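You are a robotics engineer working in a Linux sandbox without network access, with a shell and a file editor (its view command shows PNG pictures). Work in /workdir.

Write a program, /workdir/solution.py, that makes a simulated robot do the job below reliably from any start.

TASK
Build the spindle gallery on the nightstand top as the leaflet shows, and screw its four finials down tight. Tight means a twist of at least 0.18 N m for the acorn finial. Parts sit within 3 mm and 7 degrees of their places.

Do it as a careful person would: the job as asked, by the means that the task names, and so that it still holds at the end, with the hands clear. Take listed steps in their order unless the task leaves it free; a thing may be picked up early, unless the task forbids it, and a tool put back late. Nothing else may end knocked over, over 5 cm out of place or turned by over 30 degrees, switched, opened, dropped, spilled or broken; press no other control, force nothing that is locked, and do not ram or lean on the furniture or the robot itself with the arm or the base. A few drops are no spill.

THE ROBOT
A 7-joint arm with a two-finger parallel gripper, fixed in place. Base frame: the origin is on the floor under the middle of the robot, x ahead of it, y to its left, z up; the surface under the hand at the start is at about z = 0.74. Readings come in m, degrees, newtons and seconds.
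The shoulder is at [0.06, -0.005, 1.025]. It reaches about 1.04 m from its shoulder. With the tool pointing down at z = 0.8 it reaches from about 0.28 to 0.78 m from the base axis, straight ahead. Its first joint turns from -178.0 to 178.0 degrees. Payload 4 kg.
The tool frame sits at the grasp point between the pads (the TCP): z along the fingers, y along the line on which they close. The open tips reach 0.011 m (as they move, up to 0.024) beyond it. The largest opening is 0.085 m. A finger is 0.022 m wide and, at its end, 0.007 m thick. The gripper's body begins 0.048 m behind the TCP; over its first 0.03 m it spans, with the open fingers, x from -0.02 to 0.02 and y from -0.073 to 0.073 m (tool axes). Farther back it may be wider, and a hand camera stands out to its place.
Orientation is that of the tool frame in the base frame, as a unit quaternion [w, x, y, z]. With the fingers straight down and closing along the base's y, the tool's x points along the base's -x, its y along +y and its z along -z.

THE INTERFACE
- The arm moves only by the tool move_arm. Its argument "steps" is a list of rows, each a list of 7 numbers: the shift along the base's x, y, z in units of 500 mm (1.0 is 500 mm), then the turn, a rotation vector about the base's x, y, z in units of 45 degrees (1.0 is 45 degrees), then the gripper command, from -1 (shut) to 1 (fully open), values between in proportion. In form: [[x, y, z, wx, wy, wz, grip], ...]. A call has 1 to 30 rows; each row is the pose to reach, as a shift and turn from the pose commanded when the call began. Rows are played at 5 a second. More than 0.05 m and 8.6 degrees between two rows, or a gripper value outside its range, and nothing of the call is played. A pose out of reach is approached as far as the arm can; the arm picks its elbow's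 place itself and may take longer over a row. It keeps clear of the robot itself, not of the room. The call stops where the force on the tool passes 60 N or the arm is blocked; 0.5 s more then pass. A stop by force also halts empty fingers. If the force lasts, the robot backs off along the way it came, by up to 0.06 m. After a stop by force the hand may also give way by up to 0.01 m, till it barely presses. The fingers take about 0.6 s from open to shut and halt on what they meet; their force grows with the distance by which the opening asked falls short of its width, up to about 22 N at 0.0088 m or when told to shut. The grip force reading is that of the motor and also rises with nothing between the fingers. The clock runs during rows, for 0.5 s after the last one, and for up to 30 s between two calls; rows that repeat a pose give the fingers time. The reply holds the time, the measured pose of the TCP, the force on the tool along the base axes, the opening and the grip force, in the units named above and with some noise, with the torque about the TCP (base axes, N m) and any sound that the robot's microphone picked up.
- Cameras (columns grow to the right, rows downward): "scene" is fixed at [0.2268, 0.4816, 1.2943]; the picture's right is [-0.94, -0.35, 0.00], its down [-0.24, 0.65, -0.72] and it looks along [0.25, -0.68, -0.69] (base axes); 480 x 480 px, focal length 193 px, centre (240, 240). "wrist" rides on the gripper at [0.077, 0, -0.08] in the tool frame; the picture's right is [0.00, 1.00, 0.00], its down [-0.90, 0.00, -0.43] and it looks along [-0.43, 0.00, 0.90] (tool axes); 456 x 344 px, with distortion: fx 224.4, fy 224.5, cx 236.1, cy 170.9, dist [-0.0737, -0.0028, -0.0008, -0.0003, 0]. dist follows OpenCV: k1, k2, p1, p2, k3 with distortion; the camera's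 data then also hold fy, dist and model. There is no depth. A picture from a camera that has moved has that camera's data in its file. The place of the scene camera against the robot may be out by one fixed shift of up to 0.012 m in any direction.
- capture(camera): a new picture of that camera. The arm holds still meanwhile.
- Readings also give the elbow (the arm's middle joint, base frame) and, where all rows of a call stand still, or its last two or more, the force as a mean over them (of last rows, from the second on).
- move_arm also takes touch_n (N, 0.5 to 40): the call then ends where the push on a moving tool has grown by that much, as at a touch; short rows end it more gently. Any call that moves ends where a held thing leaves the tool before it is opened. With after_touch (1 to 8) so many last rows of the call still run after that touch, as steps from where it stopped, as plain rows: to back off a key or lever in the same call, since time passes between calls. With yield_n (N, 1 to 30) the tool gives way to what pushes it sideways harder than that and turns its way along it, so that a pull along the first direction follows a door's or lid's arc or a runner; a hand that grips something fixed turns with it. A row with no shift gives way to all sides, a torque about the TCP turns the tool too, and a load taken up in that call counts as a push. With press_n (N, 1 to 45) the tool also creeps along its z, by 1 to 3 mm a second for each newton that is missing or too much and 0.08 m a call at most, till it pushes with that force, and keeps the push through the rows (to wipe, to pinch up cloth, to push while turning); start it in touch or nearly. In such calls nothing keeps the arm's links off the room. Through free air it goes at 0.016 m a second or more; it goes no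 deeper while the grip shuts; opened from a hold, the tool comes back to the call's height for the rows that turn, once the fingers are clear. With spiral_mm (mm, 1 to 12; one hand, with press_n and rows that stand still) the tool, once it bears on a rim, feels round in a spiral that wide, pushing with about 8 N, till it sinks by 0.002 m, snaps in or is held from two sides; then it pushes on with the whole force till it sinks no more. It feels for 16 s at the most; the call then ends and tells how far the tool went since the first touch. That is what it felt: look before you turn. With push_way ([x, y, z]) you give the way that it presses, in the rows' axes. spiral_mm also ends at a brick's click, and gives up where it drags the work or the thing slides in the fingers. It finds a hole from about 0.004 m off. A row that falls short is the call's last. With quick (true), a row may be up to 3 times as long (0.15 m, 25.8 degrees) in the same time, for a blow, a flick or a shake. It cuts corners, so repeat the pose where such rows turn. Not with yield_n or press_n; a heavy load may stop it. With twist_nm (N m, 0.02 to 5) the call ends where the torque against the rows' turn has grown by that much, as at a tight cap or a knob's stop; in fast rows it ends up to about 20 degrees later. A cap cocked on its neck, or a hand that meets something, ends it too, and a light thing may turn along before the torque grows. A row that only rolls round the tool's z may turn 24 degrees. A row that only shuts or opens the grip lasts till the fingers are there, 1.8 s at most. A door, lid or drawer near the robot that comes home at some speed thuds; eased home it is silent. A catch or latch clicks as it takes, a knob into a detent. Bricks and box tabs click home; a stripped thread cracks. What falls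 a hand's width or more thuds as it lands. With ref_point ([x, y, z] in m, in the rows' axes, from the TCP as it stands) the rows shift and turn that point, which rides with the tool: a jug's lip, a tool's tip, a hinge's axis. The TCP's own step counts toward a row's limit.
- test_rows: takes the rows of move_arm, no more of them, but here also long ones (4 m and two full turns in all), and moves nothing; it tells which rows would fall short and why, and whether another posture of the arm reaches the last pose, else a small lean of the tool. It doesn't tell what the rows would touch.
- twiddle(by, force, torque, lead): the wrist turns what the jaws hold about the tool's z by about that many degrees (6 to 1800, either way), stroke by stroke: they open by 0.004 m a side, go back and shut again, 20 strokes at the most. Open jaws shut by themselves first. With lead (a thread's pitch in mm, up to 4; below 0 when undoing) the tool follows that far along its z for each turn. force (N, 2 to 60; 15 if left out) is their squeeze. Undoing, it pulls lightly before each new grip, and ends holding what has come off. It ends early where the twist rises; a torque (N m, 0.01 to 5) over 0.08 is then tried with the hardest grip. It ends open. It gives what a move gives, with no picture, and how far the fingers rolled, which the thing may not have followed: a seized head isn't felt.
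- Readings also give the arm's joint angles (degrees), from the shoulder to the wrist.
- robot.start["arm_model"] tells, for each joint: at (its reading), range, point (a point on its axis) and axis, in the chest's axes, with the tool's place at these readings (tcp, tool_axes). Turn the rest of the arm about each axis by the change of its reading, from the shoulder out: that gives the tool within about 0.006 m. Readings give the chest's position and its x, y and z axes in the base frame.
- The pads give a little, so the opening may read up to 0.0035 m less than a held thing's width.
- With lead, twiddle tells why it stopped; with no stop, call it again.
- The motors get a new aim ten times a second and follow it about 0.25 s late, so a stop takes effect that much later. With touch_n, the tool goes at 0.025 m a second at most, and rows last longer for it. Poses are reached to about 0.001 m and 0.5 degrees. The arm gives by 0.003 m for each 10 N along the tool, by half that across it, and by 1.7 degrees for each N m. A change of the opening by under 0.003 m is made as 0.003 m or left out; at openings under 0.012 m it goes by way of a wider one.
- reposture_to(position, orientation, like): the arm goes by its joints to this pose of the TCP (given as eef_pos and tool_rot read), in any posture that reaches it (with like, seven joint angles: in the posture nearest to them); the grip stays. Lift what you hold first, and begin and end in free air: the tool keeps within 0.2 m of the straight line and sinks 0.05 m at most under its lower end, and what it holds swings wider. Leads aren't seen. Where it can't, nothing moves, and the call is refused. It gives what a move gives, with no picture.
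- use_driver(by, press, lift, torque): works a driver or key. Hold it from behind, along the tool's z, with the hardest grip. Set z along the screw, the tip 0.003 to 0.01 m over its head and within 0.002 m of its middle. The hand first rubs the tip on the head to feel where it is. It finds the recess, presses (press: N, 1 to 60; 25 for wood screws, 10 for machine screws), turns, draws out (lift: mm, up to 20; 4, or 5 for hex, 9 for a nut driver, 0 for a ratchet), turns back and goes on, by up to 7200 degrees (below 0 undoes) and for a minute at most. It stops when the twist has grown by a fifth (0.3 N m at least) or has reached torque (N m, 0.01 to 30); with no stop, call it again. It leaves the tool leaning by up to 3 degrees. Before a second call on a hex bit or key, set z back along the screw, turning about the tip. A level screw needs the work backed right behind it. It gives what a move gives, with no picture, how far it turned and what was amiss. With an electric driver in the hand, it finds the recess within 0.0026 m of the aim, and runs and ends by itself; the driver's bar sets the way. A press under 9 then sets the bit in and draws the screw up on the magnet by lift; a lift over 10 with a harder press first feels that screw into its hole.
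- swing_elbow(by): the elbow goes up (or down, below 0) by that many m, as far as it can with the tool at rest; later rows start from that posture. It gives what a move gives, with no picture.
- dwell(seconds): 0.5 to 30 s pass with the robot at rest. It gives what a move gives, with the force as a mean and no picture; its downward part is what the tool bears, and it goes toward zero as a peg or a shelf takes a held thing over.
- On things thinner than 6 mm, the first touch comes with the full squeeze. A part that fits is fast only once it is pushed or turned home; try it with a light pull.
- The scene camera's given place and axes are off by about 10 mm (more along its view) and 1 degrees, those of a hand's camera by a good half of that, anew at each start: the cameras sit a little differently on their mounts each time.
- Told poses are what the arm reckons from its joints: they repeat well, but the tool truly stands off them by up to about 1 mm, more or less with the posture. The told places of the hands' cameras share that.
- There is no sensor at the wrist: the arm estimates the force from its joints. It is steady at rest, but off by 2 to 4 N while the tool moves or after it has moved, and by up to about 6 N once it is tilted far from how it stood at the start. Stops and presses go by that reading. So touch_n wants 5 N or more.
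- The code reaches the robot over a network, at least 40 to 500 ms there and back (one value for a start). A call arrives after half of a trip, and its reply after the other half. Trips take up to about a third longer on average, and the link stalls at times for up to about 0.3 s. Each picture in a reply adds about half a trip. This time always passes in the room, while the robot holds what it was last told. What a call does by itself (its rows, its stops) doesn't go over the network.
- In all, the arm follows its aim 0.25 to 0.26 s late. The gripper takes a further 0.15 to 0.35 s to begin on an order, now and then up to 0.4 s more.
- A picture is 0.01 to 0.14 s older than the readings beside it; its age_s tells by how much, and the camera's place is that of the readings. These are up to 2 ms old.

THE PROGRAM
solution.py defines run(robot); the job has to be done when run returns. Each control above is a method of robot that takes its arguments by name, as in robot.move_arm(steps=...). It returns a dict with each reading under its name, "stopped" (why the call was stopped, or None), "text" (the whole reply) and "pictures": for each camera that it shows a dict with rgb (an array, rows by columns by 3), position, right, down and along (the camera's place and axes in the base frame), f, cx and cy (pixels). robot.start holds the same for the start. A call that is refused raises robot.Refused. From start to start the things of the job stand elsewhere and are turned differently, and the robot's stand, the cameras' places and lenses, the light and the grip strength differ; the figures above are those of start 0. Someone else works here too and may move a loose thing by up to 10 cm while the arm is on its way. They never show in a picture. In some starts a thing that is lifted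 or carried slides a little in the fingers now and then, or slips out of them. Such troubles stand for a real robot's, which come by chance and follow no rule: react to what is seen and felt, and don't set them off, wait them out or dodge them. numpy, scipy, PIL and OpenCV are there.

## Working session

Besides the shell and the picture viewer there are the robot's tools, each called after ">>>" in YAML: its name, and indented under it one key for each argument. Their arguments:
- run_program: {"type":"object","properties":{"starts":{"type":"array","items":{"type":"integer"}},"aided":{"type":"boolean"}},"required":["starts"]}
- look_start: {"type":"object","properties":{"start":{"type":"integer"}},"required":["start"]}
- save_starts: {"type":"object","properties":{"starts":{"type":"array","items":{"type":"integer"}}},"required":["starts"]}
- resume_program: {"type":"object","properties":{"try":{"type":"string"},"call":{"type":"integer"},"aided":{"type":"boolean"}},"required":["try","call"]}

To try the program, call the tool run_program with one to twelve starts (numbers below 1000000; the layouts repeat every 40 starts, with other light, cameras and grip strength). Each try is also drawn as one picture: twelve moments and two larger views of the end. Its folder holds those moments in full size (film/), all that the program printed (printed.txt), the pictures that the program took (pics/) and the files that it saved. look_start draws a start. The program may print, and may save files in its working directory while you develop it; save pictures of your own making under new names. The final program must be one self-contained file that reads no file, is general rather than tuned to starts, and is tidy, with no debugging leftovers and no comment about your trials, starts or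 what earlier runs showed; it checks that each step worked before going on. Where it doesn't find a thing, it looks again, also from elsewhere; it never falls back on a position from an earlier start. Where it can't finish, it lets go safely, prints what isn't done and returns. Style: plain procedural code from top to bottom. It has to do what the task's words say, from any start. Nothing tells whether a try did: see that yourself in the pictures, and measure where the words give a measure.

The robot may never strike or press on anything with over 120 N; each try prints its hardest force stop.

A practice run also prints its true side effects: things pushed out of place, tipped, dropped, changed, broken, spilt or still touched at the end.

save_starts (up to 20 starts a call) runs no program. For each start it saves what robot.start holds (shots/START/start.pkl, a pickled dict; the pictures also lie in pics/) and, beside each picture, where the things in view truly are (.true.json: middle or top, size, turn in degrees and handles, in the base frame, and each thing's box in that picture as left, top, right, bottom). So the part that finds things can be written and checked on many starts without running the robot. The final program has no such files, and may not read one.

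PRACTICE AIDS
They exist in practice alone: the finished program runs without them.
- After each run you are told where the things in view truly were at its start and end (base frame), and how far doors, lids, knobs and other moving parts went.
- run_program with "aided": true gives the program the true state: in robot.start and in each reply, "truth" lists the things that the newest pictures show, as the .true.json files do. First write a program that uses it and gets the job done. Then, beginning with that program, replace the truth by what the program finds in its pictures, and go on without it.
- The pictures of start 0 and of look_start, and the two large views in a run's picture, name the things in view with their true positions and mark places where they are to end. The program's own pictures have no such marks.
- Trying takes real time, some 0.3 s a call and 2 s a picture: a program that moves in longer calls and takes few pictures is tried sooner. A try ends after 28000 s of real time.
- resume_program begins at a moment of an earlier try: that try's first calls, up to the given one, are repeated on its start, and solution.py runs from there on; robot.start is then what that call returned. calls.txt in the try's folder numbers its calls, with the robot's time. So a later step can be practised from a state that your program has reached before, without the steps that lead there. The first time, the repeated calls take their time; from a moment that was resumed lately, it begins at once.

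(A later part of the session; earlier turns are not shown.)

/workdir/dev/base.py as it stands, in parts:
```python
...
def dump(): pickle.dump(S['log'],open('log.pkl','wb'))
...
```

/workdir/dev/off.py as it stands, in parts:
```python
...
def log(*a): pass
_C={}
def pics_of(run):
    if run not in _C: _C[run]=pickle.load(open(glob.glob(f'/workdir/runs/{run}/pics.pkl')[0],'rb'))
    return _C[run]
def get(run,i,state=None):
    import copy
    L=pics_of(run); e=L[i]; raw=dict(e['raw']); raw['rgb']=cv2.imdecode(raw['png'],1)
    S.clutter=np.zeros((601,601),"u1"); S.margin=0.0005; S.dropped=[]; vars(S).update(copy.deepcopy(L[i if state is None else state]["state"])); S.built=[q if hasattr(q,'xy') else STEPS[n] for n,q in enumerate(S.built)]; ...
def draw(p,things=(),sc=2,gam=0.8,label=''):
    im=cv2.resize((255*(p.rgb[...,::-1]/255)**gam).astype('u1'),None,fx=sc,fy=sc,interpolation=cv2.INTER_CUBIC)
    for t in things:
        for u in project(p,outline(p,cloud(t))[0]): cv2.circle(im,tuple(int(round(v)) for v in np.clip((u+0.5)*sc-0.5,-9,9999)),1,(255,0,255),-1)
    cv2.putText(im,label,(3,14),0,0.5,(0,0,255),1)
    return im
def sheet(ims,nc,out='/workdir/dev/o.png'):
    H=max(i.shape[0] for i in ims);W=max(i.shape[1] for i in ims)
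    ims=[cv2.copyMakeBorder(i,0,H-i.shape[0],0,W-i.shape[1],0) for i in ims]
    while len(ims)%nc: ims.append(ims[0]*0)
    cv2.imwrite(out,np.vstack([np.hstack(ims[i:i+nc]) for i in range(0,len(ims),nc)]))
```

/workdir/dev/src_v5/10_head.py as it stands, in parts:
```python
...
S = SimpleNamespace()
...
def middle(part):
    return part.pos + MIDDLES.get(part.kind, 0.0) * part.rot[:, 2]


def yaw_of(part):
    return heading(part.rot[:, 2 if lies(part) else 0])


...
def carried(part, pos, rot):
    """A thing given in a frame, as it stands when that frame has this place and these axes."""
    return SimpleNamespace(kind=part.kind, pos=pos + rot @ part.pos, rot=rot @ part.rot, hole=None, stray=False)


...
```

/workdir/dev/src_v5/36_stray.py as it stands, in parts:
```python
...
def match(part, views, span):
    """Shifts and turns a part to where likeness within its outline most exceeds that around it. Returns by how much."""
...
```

```bash
cd /workdir; grep -c INJECT runs/048_start*/log.txt | tr '\n' ' '; echo; awk '/STEP long rail/{f=1} /STEP short rail/{exit} f' runs/048_start97/log.txt | grep -vE "leaflet|survey|sight|STOP" | cut -c1-150 | head -120
```

```text
runs/048_start102/log.txt:5 runs/048_start104/log.txt:4 runs/048_start105/log.txt:7 runs/048_start106/log.txt:6 runs/048_start108/log.txt:7 runs/048_start110/log.txt:5 runs/048_start112/log.txt:6 runs/048_start113/log.txt:5 runs/048_start95/log.txt:5 runs/048_start96/log.txt:5 runs/048_start97/log.txt:7 runs/048_start99/log.txt:4 
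[c826 p193] STEP long rail (0 0.072) 0 1670.7
[c836 p196] straighten 0.064 0.03 [  0.5   57.05   0.8  -47.87  -0.     0.  ] [-0.05 -0.1   0.01] 0.0168
[c840 p196] straighten 0.064 0.03 [ 0.5  57.05  0.8  42.13 -0.    0.  ] [-0.15  0.2  -0.29] 0.0175
[c844 p196] height 0.528 stopped in row 13: TOUCH (0 -3.8 2.5)
[c848 p196] straighten 0.064 0.03 [  0.5   62.18   0.8  -53.01  -0.     0.  ] [-0.16 -0.83 -0.09] 0.0172
[c852 p196] straighten 0.064 0.03 [ 0.5  62.18  0.8  36.99 -0.    0.  ] [-0.16  0.27  0.11] 0.0172
[c856 p196] height 0.628 stopped in row 13: TOUCH (-0.2 -2.8 1.8)
[c860 p196] straighten 0.064 0.03 [  0.51  67.19   0.8  -58.02  -0.     0.  ] [ 0.23 -0.27 -0.29] 0.0165
[c864 p196] straighten 0.064 0.03 [ 0.51 67.19  0.8  31.98 -0.    0.  ] [ 0.53 -0.17  0.01] 0.0172
[c868 p196] height 0.728 stopped in row 11: TOUCH (-0.1 -3 2.6)
[c872 p196] straighten 0.064 0.03 [  0.52  72.01   0.8  -62.83  -0.     0.  ] [-0.09 -0.31 -0.29] 0.0172
[c876 p196] straighten 0.064 0.03 [ 0.52 72.01  0.8  27.17 -0.    0.  ] [ 0.11 -0.11 -0.19] 0.0172
[c880 p196] height 0.528 stopped in row 11: TOUCH (0.4 -1.5 1.8)
[c884 p196] straighten 0.064 0.03 [  0.54  76.57   0.8  -67.4   -0.     0.  ] [ 0.2  -0.55  0.01] 0.0165
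[c888 p196] straighten 0.064 0.03 [ 0.54 76.57  0.8  22.6  -0.    0.  ] [-0.2   0.15 -0.09] 0.0172
[c892 p196] height 0.628 stopped in row 12: TOUCH (-0.7 -1.6 2.1)
[c896 p196] straighten 0.064 0.03 [  0.55  52.07   0.8  -42.9   -0.     0.  ] [-0.03 -0.18  0.11] 0.0168
[c900 p196] straighten 0.064 0.03 [ 0.55 52.07  0.8  47.1  -0.    0.  ] [-0.03  0.12  0.51] 0.0172
[c904 p196] height 0.628 stopped in row 10: TOUCH (-0.7 -1.5 2.7)
[c908 p196] straighten 0.064 0.03 [  0.59  52.24   0.8  -43.07  -0.     0.  ] [-0.02 -0.1  -0.49] 0.0172
[c912 p196] straighten 0.064 0.03 [ 0.59 52.24  0.8  46.93 -0.    0.  ] [-0.02 -0.2  -0.49] 0.0175
[c916 p196] height 0.528 stopped in row 13: TOUCH (-1 -3.1 1.3)
[c920 p196] straighten 0.064 0.03 [  0.6   78.8    0.8  -69.62  -0.     0.  ] [-0.11 -0.31 -0.09] 0.0168
[c924 p196] straighten 0.064 0.03 [ 0.6  78.8   0.8  20.38 -0.    0.  ] [ 0.49  0.09 -0.79] 0.0175
[c928 p196] height 0.728 stopped in row 14: TOUCH (-0.5 -2 1.2)
[c932 p196] straighten 0.064 0.03 [  0.64  77.02   0.8  -67.84  -0.     0.  ] [-0.   -0.03 -0.59] 0.0175
[c936 p196] straighten 0.064 0.03 [ 0.64 77.02  0.8  22.16 -0.    0.  ] [ 0.2  -0.73  0.21] 0.0168
[c940 p196] height 0.828 stopped in row 13: TOUCH (-0.2 -1.7 1.2)
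[c953 p197] gripped long rail 0.0391 0 0 0.036 0.0221 [ 0.46  0.63 -0.64] [ 0.4  66.77  0.77 66.52 -0.    0.  ] 2000.3
[c954 p198] in hand [0.7  0.17 0.  ] [-50.15  -0.    25.86]
[c957 p198] INJECT long rail 13
[c957 p198] LOST long rail [216.73 365.66 841.64] 0 2005.1
[c957 p198] TROUBLE a long rail slipped out of the fingers 
[c957 p198] STEP long rail (0 0.072) 1 2005.1
[c977 p208] found long rail [250.92 331.46 748.05] 0.66  stray
[c977 p208] truth spindle [396. 429. 783.] 54 180
[c977 p208] truth long rail [252. 329. 748.] -47 0
[c984 p211] inspect long rail [244.92 337.46 748.05] 133.3 0.666  3
[c984 p211] truth long rail [252. 329. 748.] -47 0
[c995 p211] gripped long rail 0.0359 0 0 0.036 0.0221 [0.17 0.4  0.27] [ 0.4  67.81  0.77 65.52  0.    0.  ] 2072.1
[c996 p212] in hand None [-50.17  -0.    26.77]
[c1001 p212] put down long rail None [ 0.01 -0.21 -0.57] [ 0.45 77.56  0.77 55.77 -0.    0.  ] 0.0214 stopped in row 12: TOUCH
[c1005 p213] underside 180 False
[c1016 p216] straighten 0.064 0.03 [  0.5   57.04   0.8  -47.88  -0.     0.  ] [-0.26  0.69  0.29] 0.0168
[c1020 p216] straighten 0.064 0.03 [ 0.5  57.04  0.8  42.12 -0.    0.  ] [-0.16  0.19  0.39] 0.0172
[c1024 p216] height 0.91 stopped in row 11: TOUCH (-0.1 -2.4 1.8)
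[c1028 p216] straighten 0.064 0.03 [  0.5   62.18   0.8  -53.01  -0.     0.  ] [-0.68 -0.35 -0.41] 0.0172
[c1032 p216] straighten 0.064 0.03 [ 0.5  62.18  0.8  36.99 -0.    0.  ] [-0.28  0.15 -0.11] 0.0168
[c1036 p216] height 0.81 stopped in row 12: TOUCH (-0.6 -4 2.2)
[c1040 p216] straighten 0.064 0.03 [  0.51  67.19   0.8  -58.02  -0.     0.  ] [-0.1   0.   -0.41] 0.0175
[c1044 p216] straighten 0.064 0.03 [ 0.51 67.19  0.8  31.98 -0.    0.  ] [-0.1   0.1  -0.01] 0.0172
[c1048 p216] height 0.81 stopped in row 12: TOUCH (-0.6 -2 1.4)
[c1052 p216] straighten 0.064 0.03 [  0.52  72.     0.8  -62.83  -0.     0.  ] [-0.21  0.26 -0.51] 0.0168
[c1056 p216] straighten 0.064 0.03 [ 0.52 72.    0.8  27.17 -0.    0.  ] [-0.21 -0.04 -0.31] 0.0175
[c1060 p216] height 0.51 stopped in row 13: TOUCH (0.3 -3.6 1.4)
[c1064 p216] straighten 0.064 0.03 [  0.54  76.57   0.8  -67.4   -0.     0.  ] [-0.23 -0.69 -0.41] 0.0172
[c1068 p216] straighten 0.064 0.03 [ 0.54 76.57  0.8  22.6  -0.    0.  ] [-0.33  0.01 -0.21] 0.0168
[c1072 p216] height 0.61 stopped in row 13: TOUCH (-0.1 -3 0.8)
[c1076 p216] straighten 0.064 0.03 [  0.55  52.07   0.8  -42.9   -0.     0.  ] [ 0.06 -0.68 -0.31] 0.0175
[c1080 p216] straighten 0.064 0.03 [ 0.55 52.07  0.8  47.1  -0.    0.  ] [-0.14 -0.08 -0.11] 0.0168
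[c1084 p216] height 0.71 stopped in row 13: TOUCH (-0.4 -1.8 2.5)
[c1088 p216] straighten 0.064 0.03 [  0.59  52.24   0.8  -43.07  -0.     0.  ] [-0.45 -0.29 -0.21] 0.0172
[c1092 p216] straighten 0.064 0.03 [ 0.59 52.24  0.8  46.93 -0.    0.  ] [-0.25  0.21 -0.11] 0.0172
[c1096 p216] height 0.91 stopped in row 12: TOUCH (-0.3 -2.3 0.8)
[c1100 p216] straighten 0.064 0.03 [  0.6   78.79   0.8  -69.63  -0.     0.  ] [-0.55  0.05 -0.21] 0.0168
[c1104 p216] straighten 0.064 0.03 [ 0.6  78.79  0.8  20.37 -0.    0.  ] [-0.15 -0.25 -0.31] 0.0175
[c1108 p216] height 0.71 stopped in row 14: TOUCH (0.5 -1.9 1.6)
[c1112 p216] straighten 0.064 0.03 [  0.64  77.01   0.8  -67.85  -0.     0.  ] [-0.05  0.24 -0.01] 0.0165
[c1116 p216] straighten 0.064 0.03 [ 0.64 77.01  0.8  22.15 -0.    0.  ] [ 0.65 -0.16 -0.01] 0.0172
[c1120 p216] height 0.81 stopped in row 14: TOUCH (-1.2 -2.2 0.2)
[c1123 p217] TROUBLE a long rail is not where it was 
[c1123 p217] STEP long rail (0 0.072) 2 2417.1
[c1143 p227] found long rail [194.62 393.96 748.05] 0.642  stray
[c1143 p227] truth spindle [396. 429. 783.] 54 180
[c1143 p227] truth long rail [196. 391. 748.] -47 0
[c1150 p230] inspect long rail [188.62 399.96 748.05] 133.3 0.741  3
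[c1150 p230] truth long rail [196. 391. 748.] -47 0
[c1155 p230] gripped long rail 0.021 0 0 0.036 0.0221 [0.11 0.11 0.19] [ 0.45 77.58  0.77 55.5  -0.    0.  ] 2478.5
[c1156 p231] in hand None [-50.01  -0.    26.69]
[c1161 p231] put down long rail None [-0.27  0.44 -0.2 ] [ 0.45 77.52  0.77 55.55 -0.    0.  ] 0.0212 stopped in row 12: TOUCH
[c1165 p232] underside 180 False
[c1174 p233] gripped long rail 0.0214 0 0 0.036 0.0221 [-0.01  0.01  0.45] [ 0.45 78.58  0.77 54.43 -0.    0.  ] 2512.3
[c1175 p234] in hand None [-50.01  -0.    26.95]
[c1179 p235] in hand None [-50.01  -0.    26.95]
[c1186 p235] probe [0. 0.] [ 0.76 -0.41 -5.44] None (1 -1.5 2.6)
[c1189 p235] seated [ 0.56 -0.01 10.26] stopped in row 10: TOUCH (-0.6 -2.2 0.4)
[c1192 p235] seated [ 0.66  0.59 10.36] stopped in row 10: TOUCH (0.3 -2.5 1.9)
[c1195 p235] seated [-0.04 -0.41 10.16] stopped in row 13: TOUCH (0.7 -2.3 -0.5)
[c1198 p235] seated [ 0.16 -0.81 10.26] stopped in row 11: TOUCH (0.1 -1.8 0.1)
[c1203 p235] height 24.2 stopped in row 7: TOUCH (-0.2 -2.5 1.4)
[c1207 p235] height 6.82 stopped in row 10: TOUCH (-1 -0.9 2.3)
[c1213 p235] gripped long rail 0.0251 0 0 0.036 0 [ 0.05 -0.3   0.28] [ 0.52 72.54  0.86 71.6  -0.    0.  ] 2582.0
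[c1215 p235] TROUBLE the grip missed a long rail 
[c1215 p235] STEP long rail (0 0.072) 3 2585.7
[c1235 p245] found long rail [257.12 415.66 748.05] 0.65  stray
[c1235 p245] truth spindle [191. 528. 784.] -51 16
[c1235 p245] truth spindle [264. 476. 784.] -51 18
[c1235 p245] truth spindle [396. 429. 783.] 54 180
[c1235 p245] truth spindle [223. 463. 757.] 36 96
[c1235 p245] truth long rail [259. 413. 748.] -38 180
[c1242 p248] inspect long rail [257.12 414.46 748.05] 142.3 0.738  3
[c1242 p248] truth long rail [259. 413. 748.] -38 180
[c1242 p248] pull -0.0111 -0.022 [15.45  4.14  0.  ]
[c1246 p248] pulled [15.56  4.52 -0.45] None (-3 -2.1 0.1) 0.0056
[c1268 p258] found long rail [257.42 415.16 748.05] 0.62  stray
[c1268 p258] truth spindle [205. 532. 784.] -52 16
[c1268 p258] truth spindle [278. 478. 784.] -52 18
[c1268 p258] truth spindle [409. 429. 783.] 53 180
[c1268 p258] truth spindle [223. 464. 747.] 53 90
[c1268 p258] truth long rail [259. 413. 748.] -38 180
[c1275 p261] inspect long rail [257.42 414.36 748.05] 142.5 0.749  3
[c1275 p261] truth long rail [259. 413. 748.] -38 180
[c1280 p261] gripped long rail 0.00446 180 -6 0.031 0.0224 [0.12 0.09 0.57] [  0.45  58.31   0.77 -95.83   0.     6.  ] 2803.8
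[c1281 p262] in hand [ 1.57 -0.06 -0.  ] [-50.04  -0.    29.77]
[c1287 p262] put down long rail None [-0.14  0.16  0.16] [ 0.46 78.4   0.77 64.08 -0.    0.  ] 0.0243 stopped in row 11: TOUCH
[c1291 p263] underside 180 True
[c1299 p263] gripped long rail 0.0168 0 0 0.036 0.0221 [ 0.3  -0.02  0.  ] [  0.46  79.02   0.77  63.67 -25.     0.  ] 2853.8
[c1304 p263] put down long rail None [-0.17 -0.05  0.15] [  0.44  80.02   0.77  45.34 -18.3  -44.81] 0.0539 stopped in row 12: TOUCH
[c1317 p266] inspect long rail [183.22 409.36 751.05] 142.4 0.678  3
[c1317 p266] truth long rail [184. 409. 751.] 142.0 90
```

```bash
cd /workdir && grep -E "^\[c(99[0-9]|100[0-9]|112[1-3]|115[0-9]|11[67][0-9]) " runs/048_start97/log.txt | grep -E "sight|in hand" | cut -c1-150; cat runs/047*/log.txt | grep -A1 -E "gripped (long|short) rail" | grep "in hand" | awk '{print $5}' | grep -c None; cat runs/047*/log.txt | grep -c -E "gripped (long|short) rail";  cat > dev/t51.py <<'E'
exec(open('/workdir/dev/off.py').read())
ims=[]
for i in (228,229,230,232,233,234):
    p=get('048_start97',i); ims.append(draw(p,[q for q in S.loose if q.kind=='long rail']+([carried(S.held,p.tool_pos,p.tool_rot)] if S.held else []),1.3,label=str(i)))
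sheet(ims,3)
E
python3 dev/t51.py
```

```text
[c996 p212] in hand None [-50.17  -0.    26.77]
[c1005 p213] sight long rail 0.811 0.486 [-0.51  0.22] -0.0207
[c1123 p217] sight long rail 0.87 10 [-0.46 -0.43] -0.109
[c1156 p231] in hand None [-50.01  -0.    26.69]
[c1165 p232] sight long rail 0.809 0.413 [-0.88  0.37] 0.0315
[c1167 p233] sight long rail 0.884 0.802 [-6.24  6.11] -0.0915
[c1175 p234] in hand None [-50.01  -0.    26.95]
[c1179 p235] sight top 1 0.221 [ 0.41 -0.19] 0.13
[c1179 p235] in hand None [-50.01  -0.    26.95]
1
45
```

View /workdir/dev/o.png

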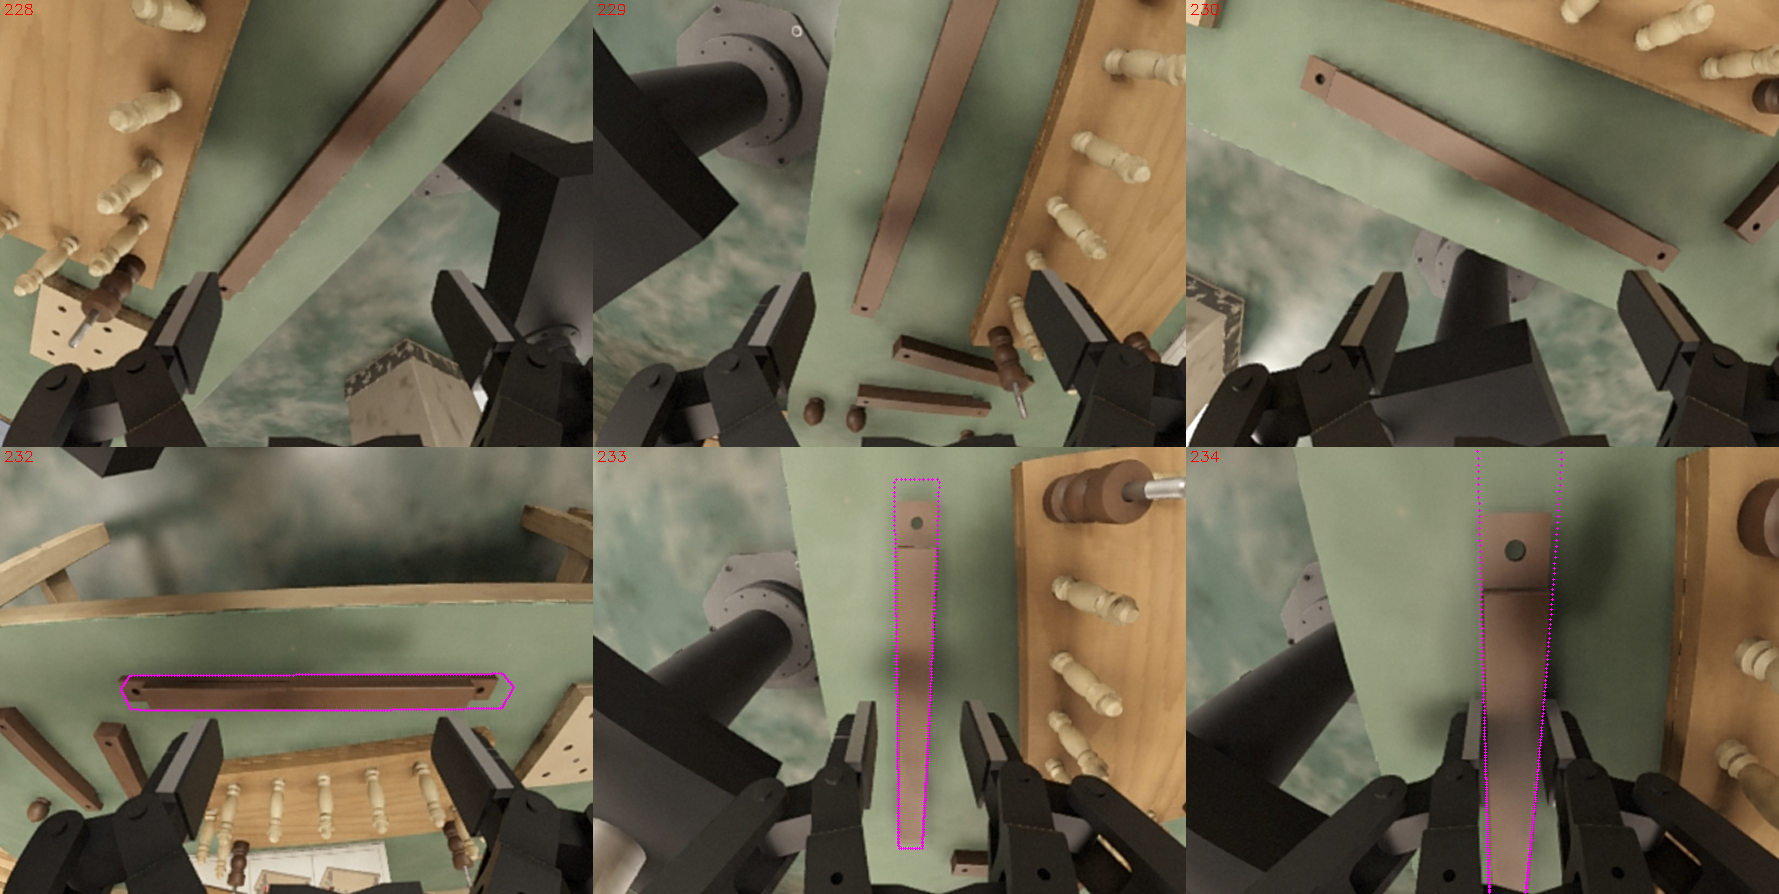

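```bash
cd /workdir && awk '/STEP short rail/{f=1} f' runs/048_start95/log.txt | grep -vE "leaflet|survey|STOP" | cut -c1-170 | head -60
```

```text
[c1039 p176] STEP short rail (-0.135 0) 0 2422.5
[c1041 p177] sight short rail 0.945 0.247 [-0.85 -0.05] 0.0919
[c1041 p177] notch [  0.46 -13.68   0.85 -95.77 -12.    -0.  ] [ 0.24 -0.02] 0
[c1043 p178] sight short rail 0.921 0.269 [-0.58  0.09] -0.143
[c1048 p178] gripped short rail 0.0331 0 0 0.036 0.022 [ 0.32 -0.16  0.22] [  0.47  -6.14   0.77 -13.36   0.     0.  ] 2442.2
[c1049 p179] in hand None [-0.36 -0.   26.73]
[c1053 p180] sight top 0.975 0.275 [0.01 0.08] -0.0225
[c1053 p180] in hand None [-0.36 -0.   26.73]
[c1060 p180] probe [0. 0.] [ 0.32 -0.02 -3.41] None (1.5 -0.6 2.3)
[c1064 p180] probe [1.2 0. ] [-1.38 -0.52 -4.11] None (-2.1 -2 1.7)
[c1067 p180] seated [-0.78  0.38 -0.51] None (-2 -1.5 8.4)
[c1072 p180] height -8.07 None (-2.1 0.1 -1.7)
[c1076 p180] height -7.77 None (-0.8 -1.5 -2.3)
[c1077 p180] TROUBLE a short rail is not in its place 
[c1077 p180] STEP short rail (-0.135 0) 1 2503.9
[c1097 p190] found short rail [448.21 443.43 748.05] 0.47  stray
[c1097 p190] truth spindle [564. 404. 765.] -105.0 90
[c1097 p190] truth spindle [481. 392. 784.] -89 17
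[c1097 p190] truth short rail [446. 441. 751.] 5 90
[c1099 p191] sight short rail 0.956 0.26 [-0.45 -1.03] 0.164
[c1099 p191] notch [  0.53  10.41   0.85  79.73 -12.     0.  ] [0.02 0.29] 0
[c1101 p192] sight short rail 0.994 0.245 [-0.43  0.44] -0.164
[c1105 p192] gripped short rail 0.0371 0 0 0.036 0.022 [-0.19  0.08  0.25] [ 0.53  3.71  0.77 -3.58 -0.    0.  ] 2566.4
[c1106 p193] in hand [ 0.06 -0.   -0.  ] [ 0.19 -0.   26.75]
[c1110 p194] sight top 0.968 0.253 [0.47 0.35] -0.235
[c1110 p194] in hand [-0.09 -0.   -0.  ] [ 0.25 -0.   26.75]
[c1114 p194] probe [0. 0.] [ 0.87 -0.04 -3.44] None (1.3 -1.3 2)
[c1117 p194] probe [1.2 0. ] [-1.43 -0.54 -6.84] None (-0.1 -1.3 -2.4)
[c1120 p194] seated [-1.33 -0.54  0.76] stopped in row 15: TOUCH (-1.3 -1.3 1.4)
[c1125 p194] height 1.93 stopped in row 13: TOUCH (0.1 -2.2 -1.2)
[c1129 p194] height 1.63 stopped in row 15: TOUCH (-1.5 -0.2 -1.5)
[c1130 p194] STEP short rail (0.135 0) 0 2621.2
[c1137 p197] inspect short rail [446.21 438.23 748.05] 2.58 0.501  3
[c1137 p197] pull 0.003 -0.022 [ -8.28 -30.91   0.  ]
[c1141 p197] pulled [ -9.11 -30.    -0.03] None (-0.1 1.1 -2) 0.0056
[c1163 p207] found short rail [447.39 444.04 748.05] 0.508  
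[c1163 p207] truth spindle [556. 375. 765.] -104.0 90
[c1163 p207] truth spindle [472. 362. 784.] -89 18
[c1163 p207] truth short rail [446. 441. 751.] 5 90
[c1165 p208] sight short rail 0.811 0.444 [-2.31 -7.55] -0.565
[c1165 p208] notch [  0.63  52.94   0.85  42.19 -12.     0.  ] [0.19 0.21] 1
[c1167 p209] sight short rail 0.791 0.56 [0.25 2.41] 0.32
[c1167 p209] notch [ 0.64 53.71  0.9  40.86 -6.    0.  ] [0.15 0.17] 1
[c1170 p210] sight short rail 0.852 0.956 [2.72 1.07] -2.9
[c1170 p210] notch [   0.53   42.52    0.9  -127.63   -6.      0.  ] [0.42 0.23] 1
[c1173 p211] sight short rail 0.714 0.524 [-0.73  4.64] 3.19
[c1173 p211] notch [ 0.48 34.8   0.85 57.19 30.    0.  ] [0.35 0.18] 0
[c1175 p212] sight short rail 0.83 0.443 [-2.29 -8.01] -0.746
[c1175 p212] notch [  0.63  52.98   0.85  42.2  -12.     0.  ] [0.22 0.2 ] 1
[c1178 p213] sight short rail 1 1.02 [2.83 3.78] -2.51
[c1178 p213] notch [   0.53   42.4     0.9  -127.96   -6.      0.  ] [0.19 0.42] 1
[c1181 p214] sight short rail 0.791 0.622 [-2.52 -1.6 ] 2.93
[c1181 p214] notch [ 0.65 53.47  0.9  38.46 -6.    0.  ] [0.18 0.13] 1
[c1183 p215] sight short rail 0.667 0.586 [1.65 5.83] 0.32
[c1183 p215] notch [ 0.48 34.35  0.85 60.51 30.    0.  ] [0.16 0.4 ] 0
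[c1185 p216] sight short rail 0.653 0.298 [ 0.28 -0.64] -0.0619
[c1187 p216] blocked [-0.48  0.68 16.25] stopped in row 8: TOUCH (-0.6 -1.8 -0.3) {'worth': np.float64(-0.004411893719012771), 'free': np.float64(-0.002693748974367527), 
[c1188 p216] TROUBLE something is in the way at a short rail 
[c1188 p216] STEP short rail (0.135 0) 1 2782.9
[c1208 p226] truth spindle [556. 375. 765.] -104.0 90
```

```bash
cd /workdir && awk '/STEP long rail/{f=1} f' runs/048_start104/log.txt | grep -vE "leaflet|survey|straighten|height" | cut -c1-230 | head -24; echo ======; awk '/INJECT finial/{n++} n==2' runs/048_start113/log.txt | grep -vE "leaflet|survey|straighten" | cut -c1-170 | head -40
```

```text
[c699 p153] STEP long rail (0 0.072) 0 1335.5
[c706 p156] sight top 1 0.135 [-0.13  0.39] -0.0184
[c816 p157] sight long rail 0.75 0.219 [-2.16  0.68] -0.0146
[c823 p157] gripped long rail 0.00366 180 0 0.027 0.022 [ 0.07 -0.05  0.09] [   0.51   82.47    0.77 -129.44   -0.      0.  ] 1653.6
[c824 p158] in hand None [-50.08  -0.    26.59]
[c828 p158] INJECT long rail 13
[c828 p158] LOST long rail [136.46 508.83 925.62] 0 1659.9
[c828 p158] TROUBLE in put_in a long rail slipped out of the fingers
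[c828 p158] TROUBLE a long rail slipped out of the fingers 
[c828 p158] STEP long rail (0 0.072) 1 1659.9
[c829 p158] STOP stopped in row 24: the arm was blocked (arm near the robot's body)
[c829 p158] travel stopped stopped in row 24: the arm was blocked (arm near the robot's body) [38.33  7.07 -0.79] (84.3 16 -30.9 91.8 28.6 55.9 -48.2) ()
[c829 p158] TROUBLE the arm was stopped on its way 
[c829 p158] STEP long rail (0 0.072) 2 1665.3
[c830 p158] STOP stopped in row 3: the arm was blocked (arm near the robot's body)
[c830 p158] travel stopped stopped in row 3: the arm was blocked (arm near the robot's body) [38.33  7.17 -0.89] (84.3 16 -30.9 91.8 28.6 55.9 -48.2) ()
[c830 p158] TROUBLE the arm was stopped on its way 
[c830 p158] STEP long rail (0 0.072) 3 1666.3
[c831 p158] STOP stopped in row 2: the arm was blocked (arm near the robot's body)
[c831 p158] travel stopped stopped in row 2: the arm was blocked (arm near the robot's body) [38.33  7.17 -0.49] (84.3 16 -30.9 91.8 28.6 55.9 -48.2) ()
[c831 p158] TROUBLE the arm was stopped on its way 
[c831 p158] STEP long rail (0 0.072) 4 1667.3
[c832 p158] STOP stopped in row 2: the arm was blocked (arm near the robot's body)
[c832 p158] travel stopped stopped in row 2: the arm was blocked (arm near the robot's body) [38.23  7.17 -0.59] (84.3 16 -30.9 91.8 28.6 55.9 -48.2) ()
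======
[c1243 p230] INJECT finial 17
[c1243 p230] LOST finial [479.38 468.09 891.57] 0 2688.3
[c1243 p230] TROUBLE in put_in a finial slipped out of the fingers
[c1247 p230] height -5.32 None (-0.9 -0.3 6.5)
[c1248 p230] TROUBLE a finial is not in its place 
[c1248 p230] STEP finial (0.135 0.072) 1 2699.4
[c1336 p273] sight finial 0.974 0.439 [-1.79 -1.98] 0
[c1340 p273] gripped finial 0.0193 20 0 0.04 0.0252 [-0.01  0.21  0.13] [ 0.71 39.79  0.77 -0.43 -0.    0.  ] 2873.2
[c1345 p275] sight top 1 0.179 [0.2  0.78] -0.176
[c1350 p275] probe [0. 0.] [-0.47 -0.21 17.3 ] stopped in row 17: TOUCH (-0.8 -1 3.1)
[c1356 p275] probe [0.  6.5] [ 0.03 -6.91 17.4 ] stopped in row 14: TOUCH (-1.2 -0.5 4)
[c1362 p275] probe [0. 0.] [-0.17 -0.41 17.3 ] stopped in row 15: TOUCH (-0.5 0.1 2)
[c1367 p275] probe [1.2 0. ] [-1.07  0.29 17.1 ] stopped in row 15: TOUCH (-1.2 -3.1 2.1)
[c1370 p275] probe [0.6  1.04] [-0.67 -1.21 17.3 ] stopped in row 15: TOUCH (-1.6 -2.8 3.5)
[c1374 p275] probe [-0.6   1.04] [ 0.93 -1.41 17.5 ] stopped in row 16: TOUCH (-0.8 -2 1.7)
[c1378 p275] probe [-1.2  0. ] [ 1.83 -0.41 17.  ] stopped in row 15: TOUCH (-1.7 -2.2 2.6)
[c1382 p275] probe [-0.6  -1.04] [ 1.63  1.39 16.  ] stopped in row 15: TOUCH (-1.1 -0.9 2.6)
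[c1388 p275] probe [ 0.6  -1.04] [-0.07  1.09 16.5 ] stopped in row 12: TOUCH (-0.5 -0.1 3.4)
[c1391 p275] probe [2.3 0. ] [-2.37  0.09 17.3 ] stopped in row 13: TOUCH (-2.3 -2.2 3.4)
[c1394 p275] probe [1.86 1.35] [-2.27 -1.41 17.2 ] stopped in row 15: TOUCH (-0.9 -1 2.3)
[c1400 p275] probe [0.71 2.19] [-1.37 -1.91 17.3 ] stopped in row 16: TOUCH (0 0 2.7)
[c1403 p275] probe [-0.71  2.19] [ 0.63 -2.41 17.2 ] stopped in row 15: TOUCH (-1.1 -0.7 4.3)
[c1406 p275] probe [-1.86  1.35] [ 1.63 -1.91 17.4 ] stopped in row 13: TOUCH (-0.2 0.7 3.5)
[c1409 p275] probe [-2.3  0. ] [ 3.23  0.69 15.9 ] stopped in row 16: TOUCH (-0.9 -0.5 3.3)
[c1415 p275] probe [-1.86 -1.35] [ 1.13  1.79 15.8 ] stopped in row 14: TOUCH (-0.5 0 3.2)
[c1421 p275] probe [-0.71 -2.19] [ 1.13  2.09 15.6 ] stopped in row 13: TOUCH (-0.5 -0.7 3.5)
[c1427 p275] probe [ 0.71 -2.19] [-1.07  2.39 15.4 ] stopped in row 15: TOUCH (-1.1 -2 3.1)
[c1433 p275] probe [ 1.86 -1.35] [-1.87  2.49 15.3 ] stopped in row 16: TOUCH (-1.3 -0.5 1.8)
[c1434 p275] TROUBLE in put_in a finial does not go on
[c1434 p275] TROUBLE a finial does not go on 
[c1434 p275] STEP finial (0.135 0.072) 2 3005.8
[c1497 p305] put down finial None [0.09 0.46 0.28] [ 0.44 60.08  0.77 -0.08 -0.    0.  ] 0.0467 stopped in row 10: TOUCH
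[c1501 p306] sight finial 0.974 0.393 [-0.41  0.52] 0
[c1505 p306] gripped finial 0.0469 0 0 0.04 0.0252 [ 0.3  -0.25  0.25] [ 0.44 60.16  0.77 -0.16 -0.    0.  ] 3123.9
[c1510 p308] sight top 1 0.175 [0.58 0.73] -0.271
[c1515 p308] probe [0. 0.] [-0.19  0.77 15.94] stopped in row 17: TOUCH (-1.1 -0.9 4.1)
[c1521 p308] probe [0.  6.5] [-0.19 -7.13 17.24] stopped in row 14: TOUCH (-0.6 -0.1 3)
[c1526 p308] probe [0. 0.] [ 0.41  0.07 16.24] stopped in row 15: TOUCH (-0.7 -1.1 2.7)
[c1532 p308] probe [1.2 0. ] [-0.89  0.97 15.74] stopped in row 14: TOUCH (-1.6 -0.8 2.4)
[c1538 p308] probe [0.6  1.04] [ 0.01 -0.93 17.04] stopped in row 14: TOUCH (-1.4 -1.1 2.1)
```

```bash
cd /workdir && grep -E "INJECT|found short|truth short" runs/048_start95/log.txt | head -14 | cut -c1-120; cat > dev/t51.py <<'E'
exec(open('/workdir/dev/off.py').read())
ims=[]
for i in (177,178,179,180):
    p=get('048_start95',i); ims.append(draw(p,[q for q in S.loose if q.kind=='short rail']+([carried(S.held,p.tool_pos,p.tool_rot)] if S.held else []),1.5,label=str(i)))
    print(i,[(t['centre'],t['yaw'],t['tilt']) for t in p.truth if t['name']=='short rail'], [(middle(q)*1000,yaw_of(q)) for q in S.loose if q.kind=='short rail'], S.held and middle(carried(S.held,p.tool_pos,p.tool_rot))*1000)
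sheet(ims,2)
E
python3 dev/t51.py
```

```text
[c38 p17] found short rail [586.1   34.58 748.05] 0.707  
[c38 p17] found short rail [525.92 -49.76 748.05] 0.696  
[c48 p19] INJECT post 0
[c167 p43] INJECT post 3
[c239 p61] INJECT spindle 4
[c581 p117] INJECT spindle 12
[c845 p155] INJECT long rail 13
[c1097 p190] found short rail [448.21 443.43 748.05] 0.47  stray
[c1097 p190] truth short rail [446. 441. 751.] 5 90
[c1163 p207] found short rail [447.39 444.04 748.05] 0.508  
[c1163 p207] truth short rail [446. 441. 751.] 5 90
[c1208 p226] truth short rail [446. 441. 751.] 5 90
[c1264 p249] found short rail [448.71 443.93 748.05] 0.497  stray
[c1264 p249] truth short rail [446. 441. 751.] 5 90
177 [([0.584, 0.034, 0.748], 0.0, 0), ([0.524, -0.05, 0.748], -20.0, 0)] [(array([585.99,  34.46, 748.05]), 0.09858915891688254), (array([525.94, -50.09, 748.05]), 160.55155417516224)] None
178 [([0.584, 0.034, 0.748], 0.0, 0), ([0.524, -0.05, 0.748], -20.0, 0)] [(array([585.99,  34.46, 748.05]), 0.09858915891688254), (array([525.09, -50.14, 748.05]), -19.356575040992276)] None
179 [([0.584, 0.034, 0.748], 0.0, 0), ([0.465, -0.031, 0.748], -19.0, 0)] [(array([585.99,  34.46, 748.05]), 0.09858915891688254)] [524.37 -49.94 747.99]
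180 [([0.584, 0.034, 0.748], 0.0, 0), ([0.463, 0.374, 0.872], 15.0, 0)] [(array([585.99,  34.46, 748.05]), 0.09858915891688254)] [522.8  390.74 872.14]
```

View /workdir/dev/o.png

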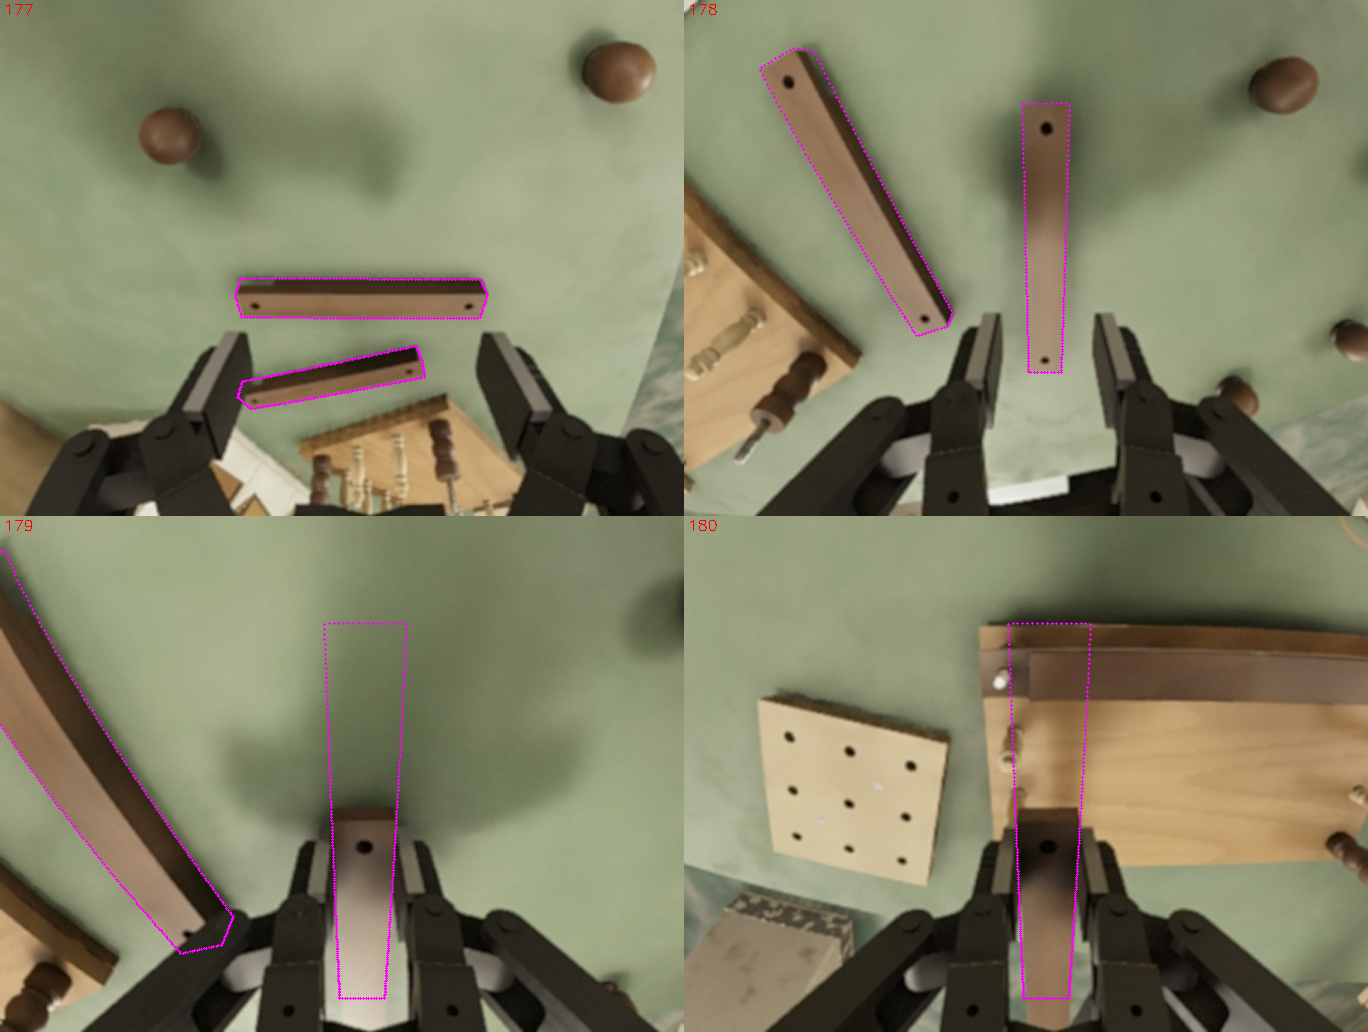

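```bash
cd /workdir && cat > dev/t52.py <<'E'
exec(open('/workdir/dev/off.py').read())
import re,os
cases=[]
for d in sorted(glob.glob('/workdir/runs/04[78]_*')+glob.glob('/workdir/runs/03[0134]_*')):
    if not os.path.exists(d+'/pics.pkl'): continue
    L=open(d+'/log.txt').read().split('\n'); run=d.split('/')[-1]
    idx=[(int(re.match(r'\[c\d+ p(\d+)',b).group(1)),'None' in b) for a,b in zip(L,L[1:]) if re.search('gripped (long|short) rail',a) and 'in hand' in b]
    for i,none in idx:
        e=pics_of(run)[i]; cases.append((run,i,none,{k:e[k] for k in ('raw','truth','opening','state')}))
    _C.clear()
pickle.dump(cases,open('/workdir/dev/railcases.pkl','wb'))
print(len(cases),sum(c[2] for c in cases))
ims=[]
for run,i,none,e in cases:
    if none:
        _C['x']=[e]; p=get('x',0)
        ims.append(draw(p,[carried(S.held,p.tool_pos,p.tool_rot)],1,label=f'{run[:3]}_{run[9:]}:{i}')[:260,130:340])
sheet(ims,9)
E
python3 dev/t52.py
```

```text
203 35
```

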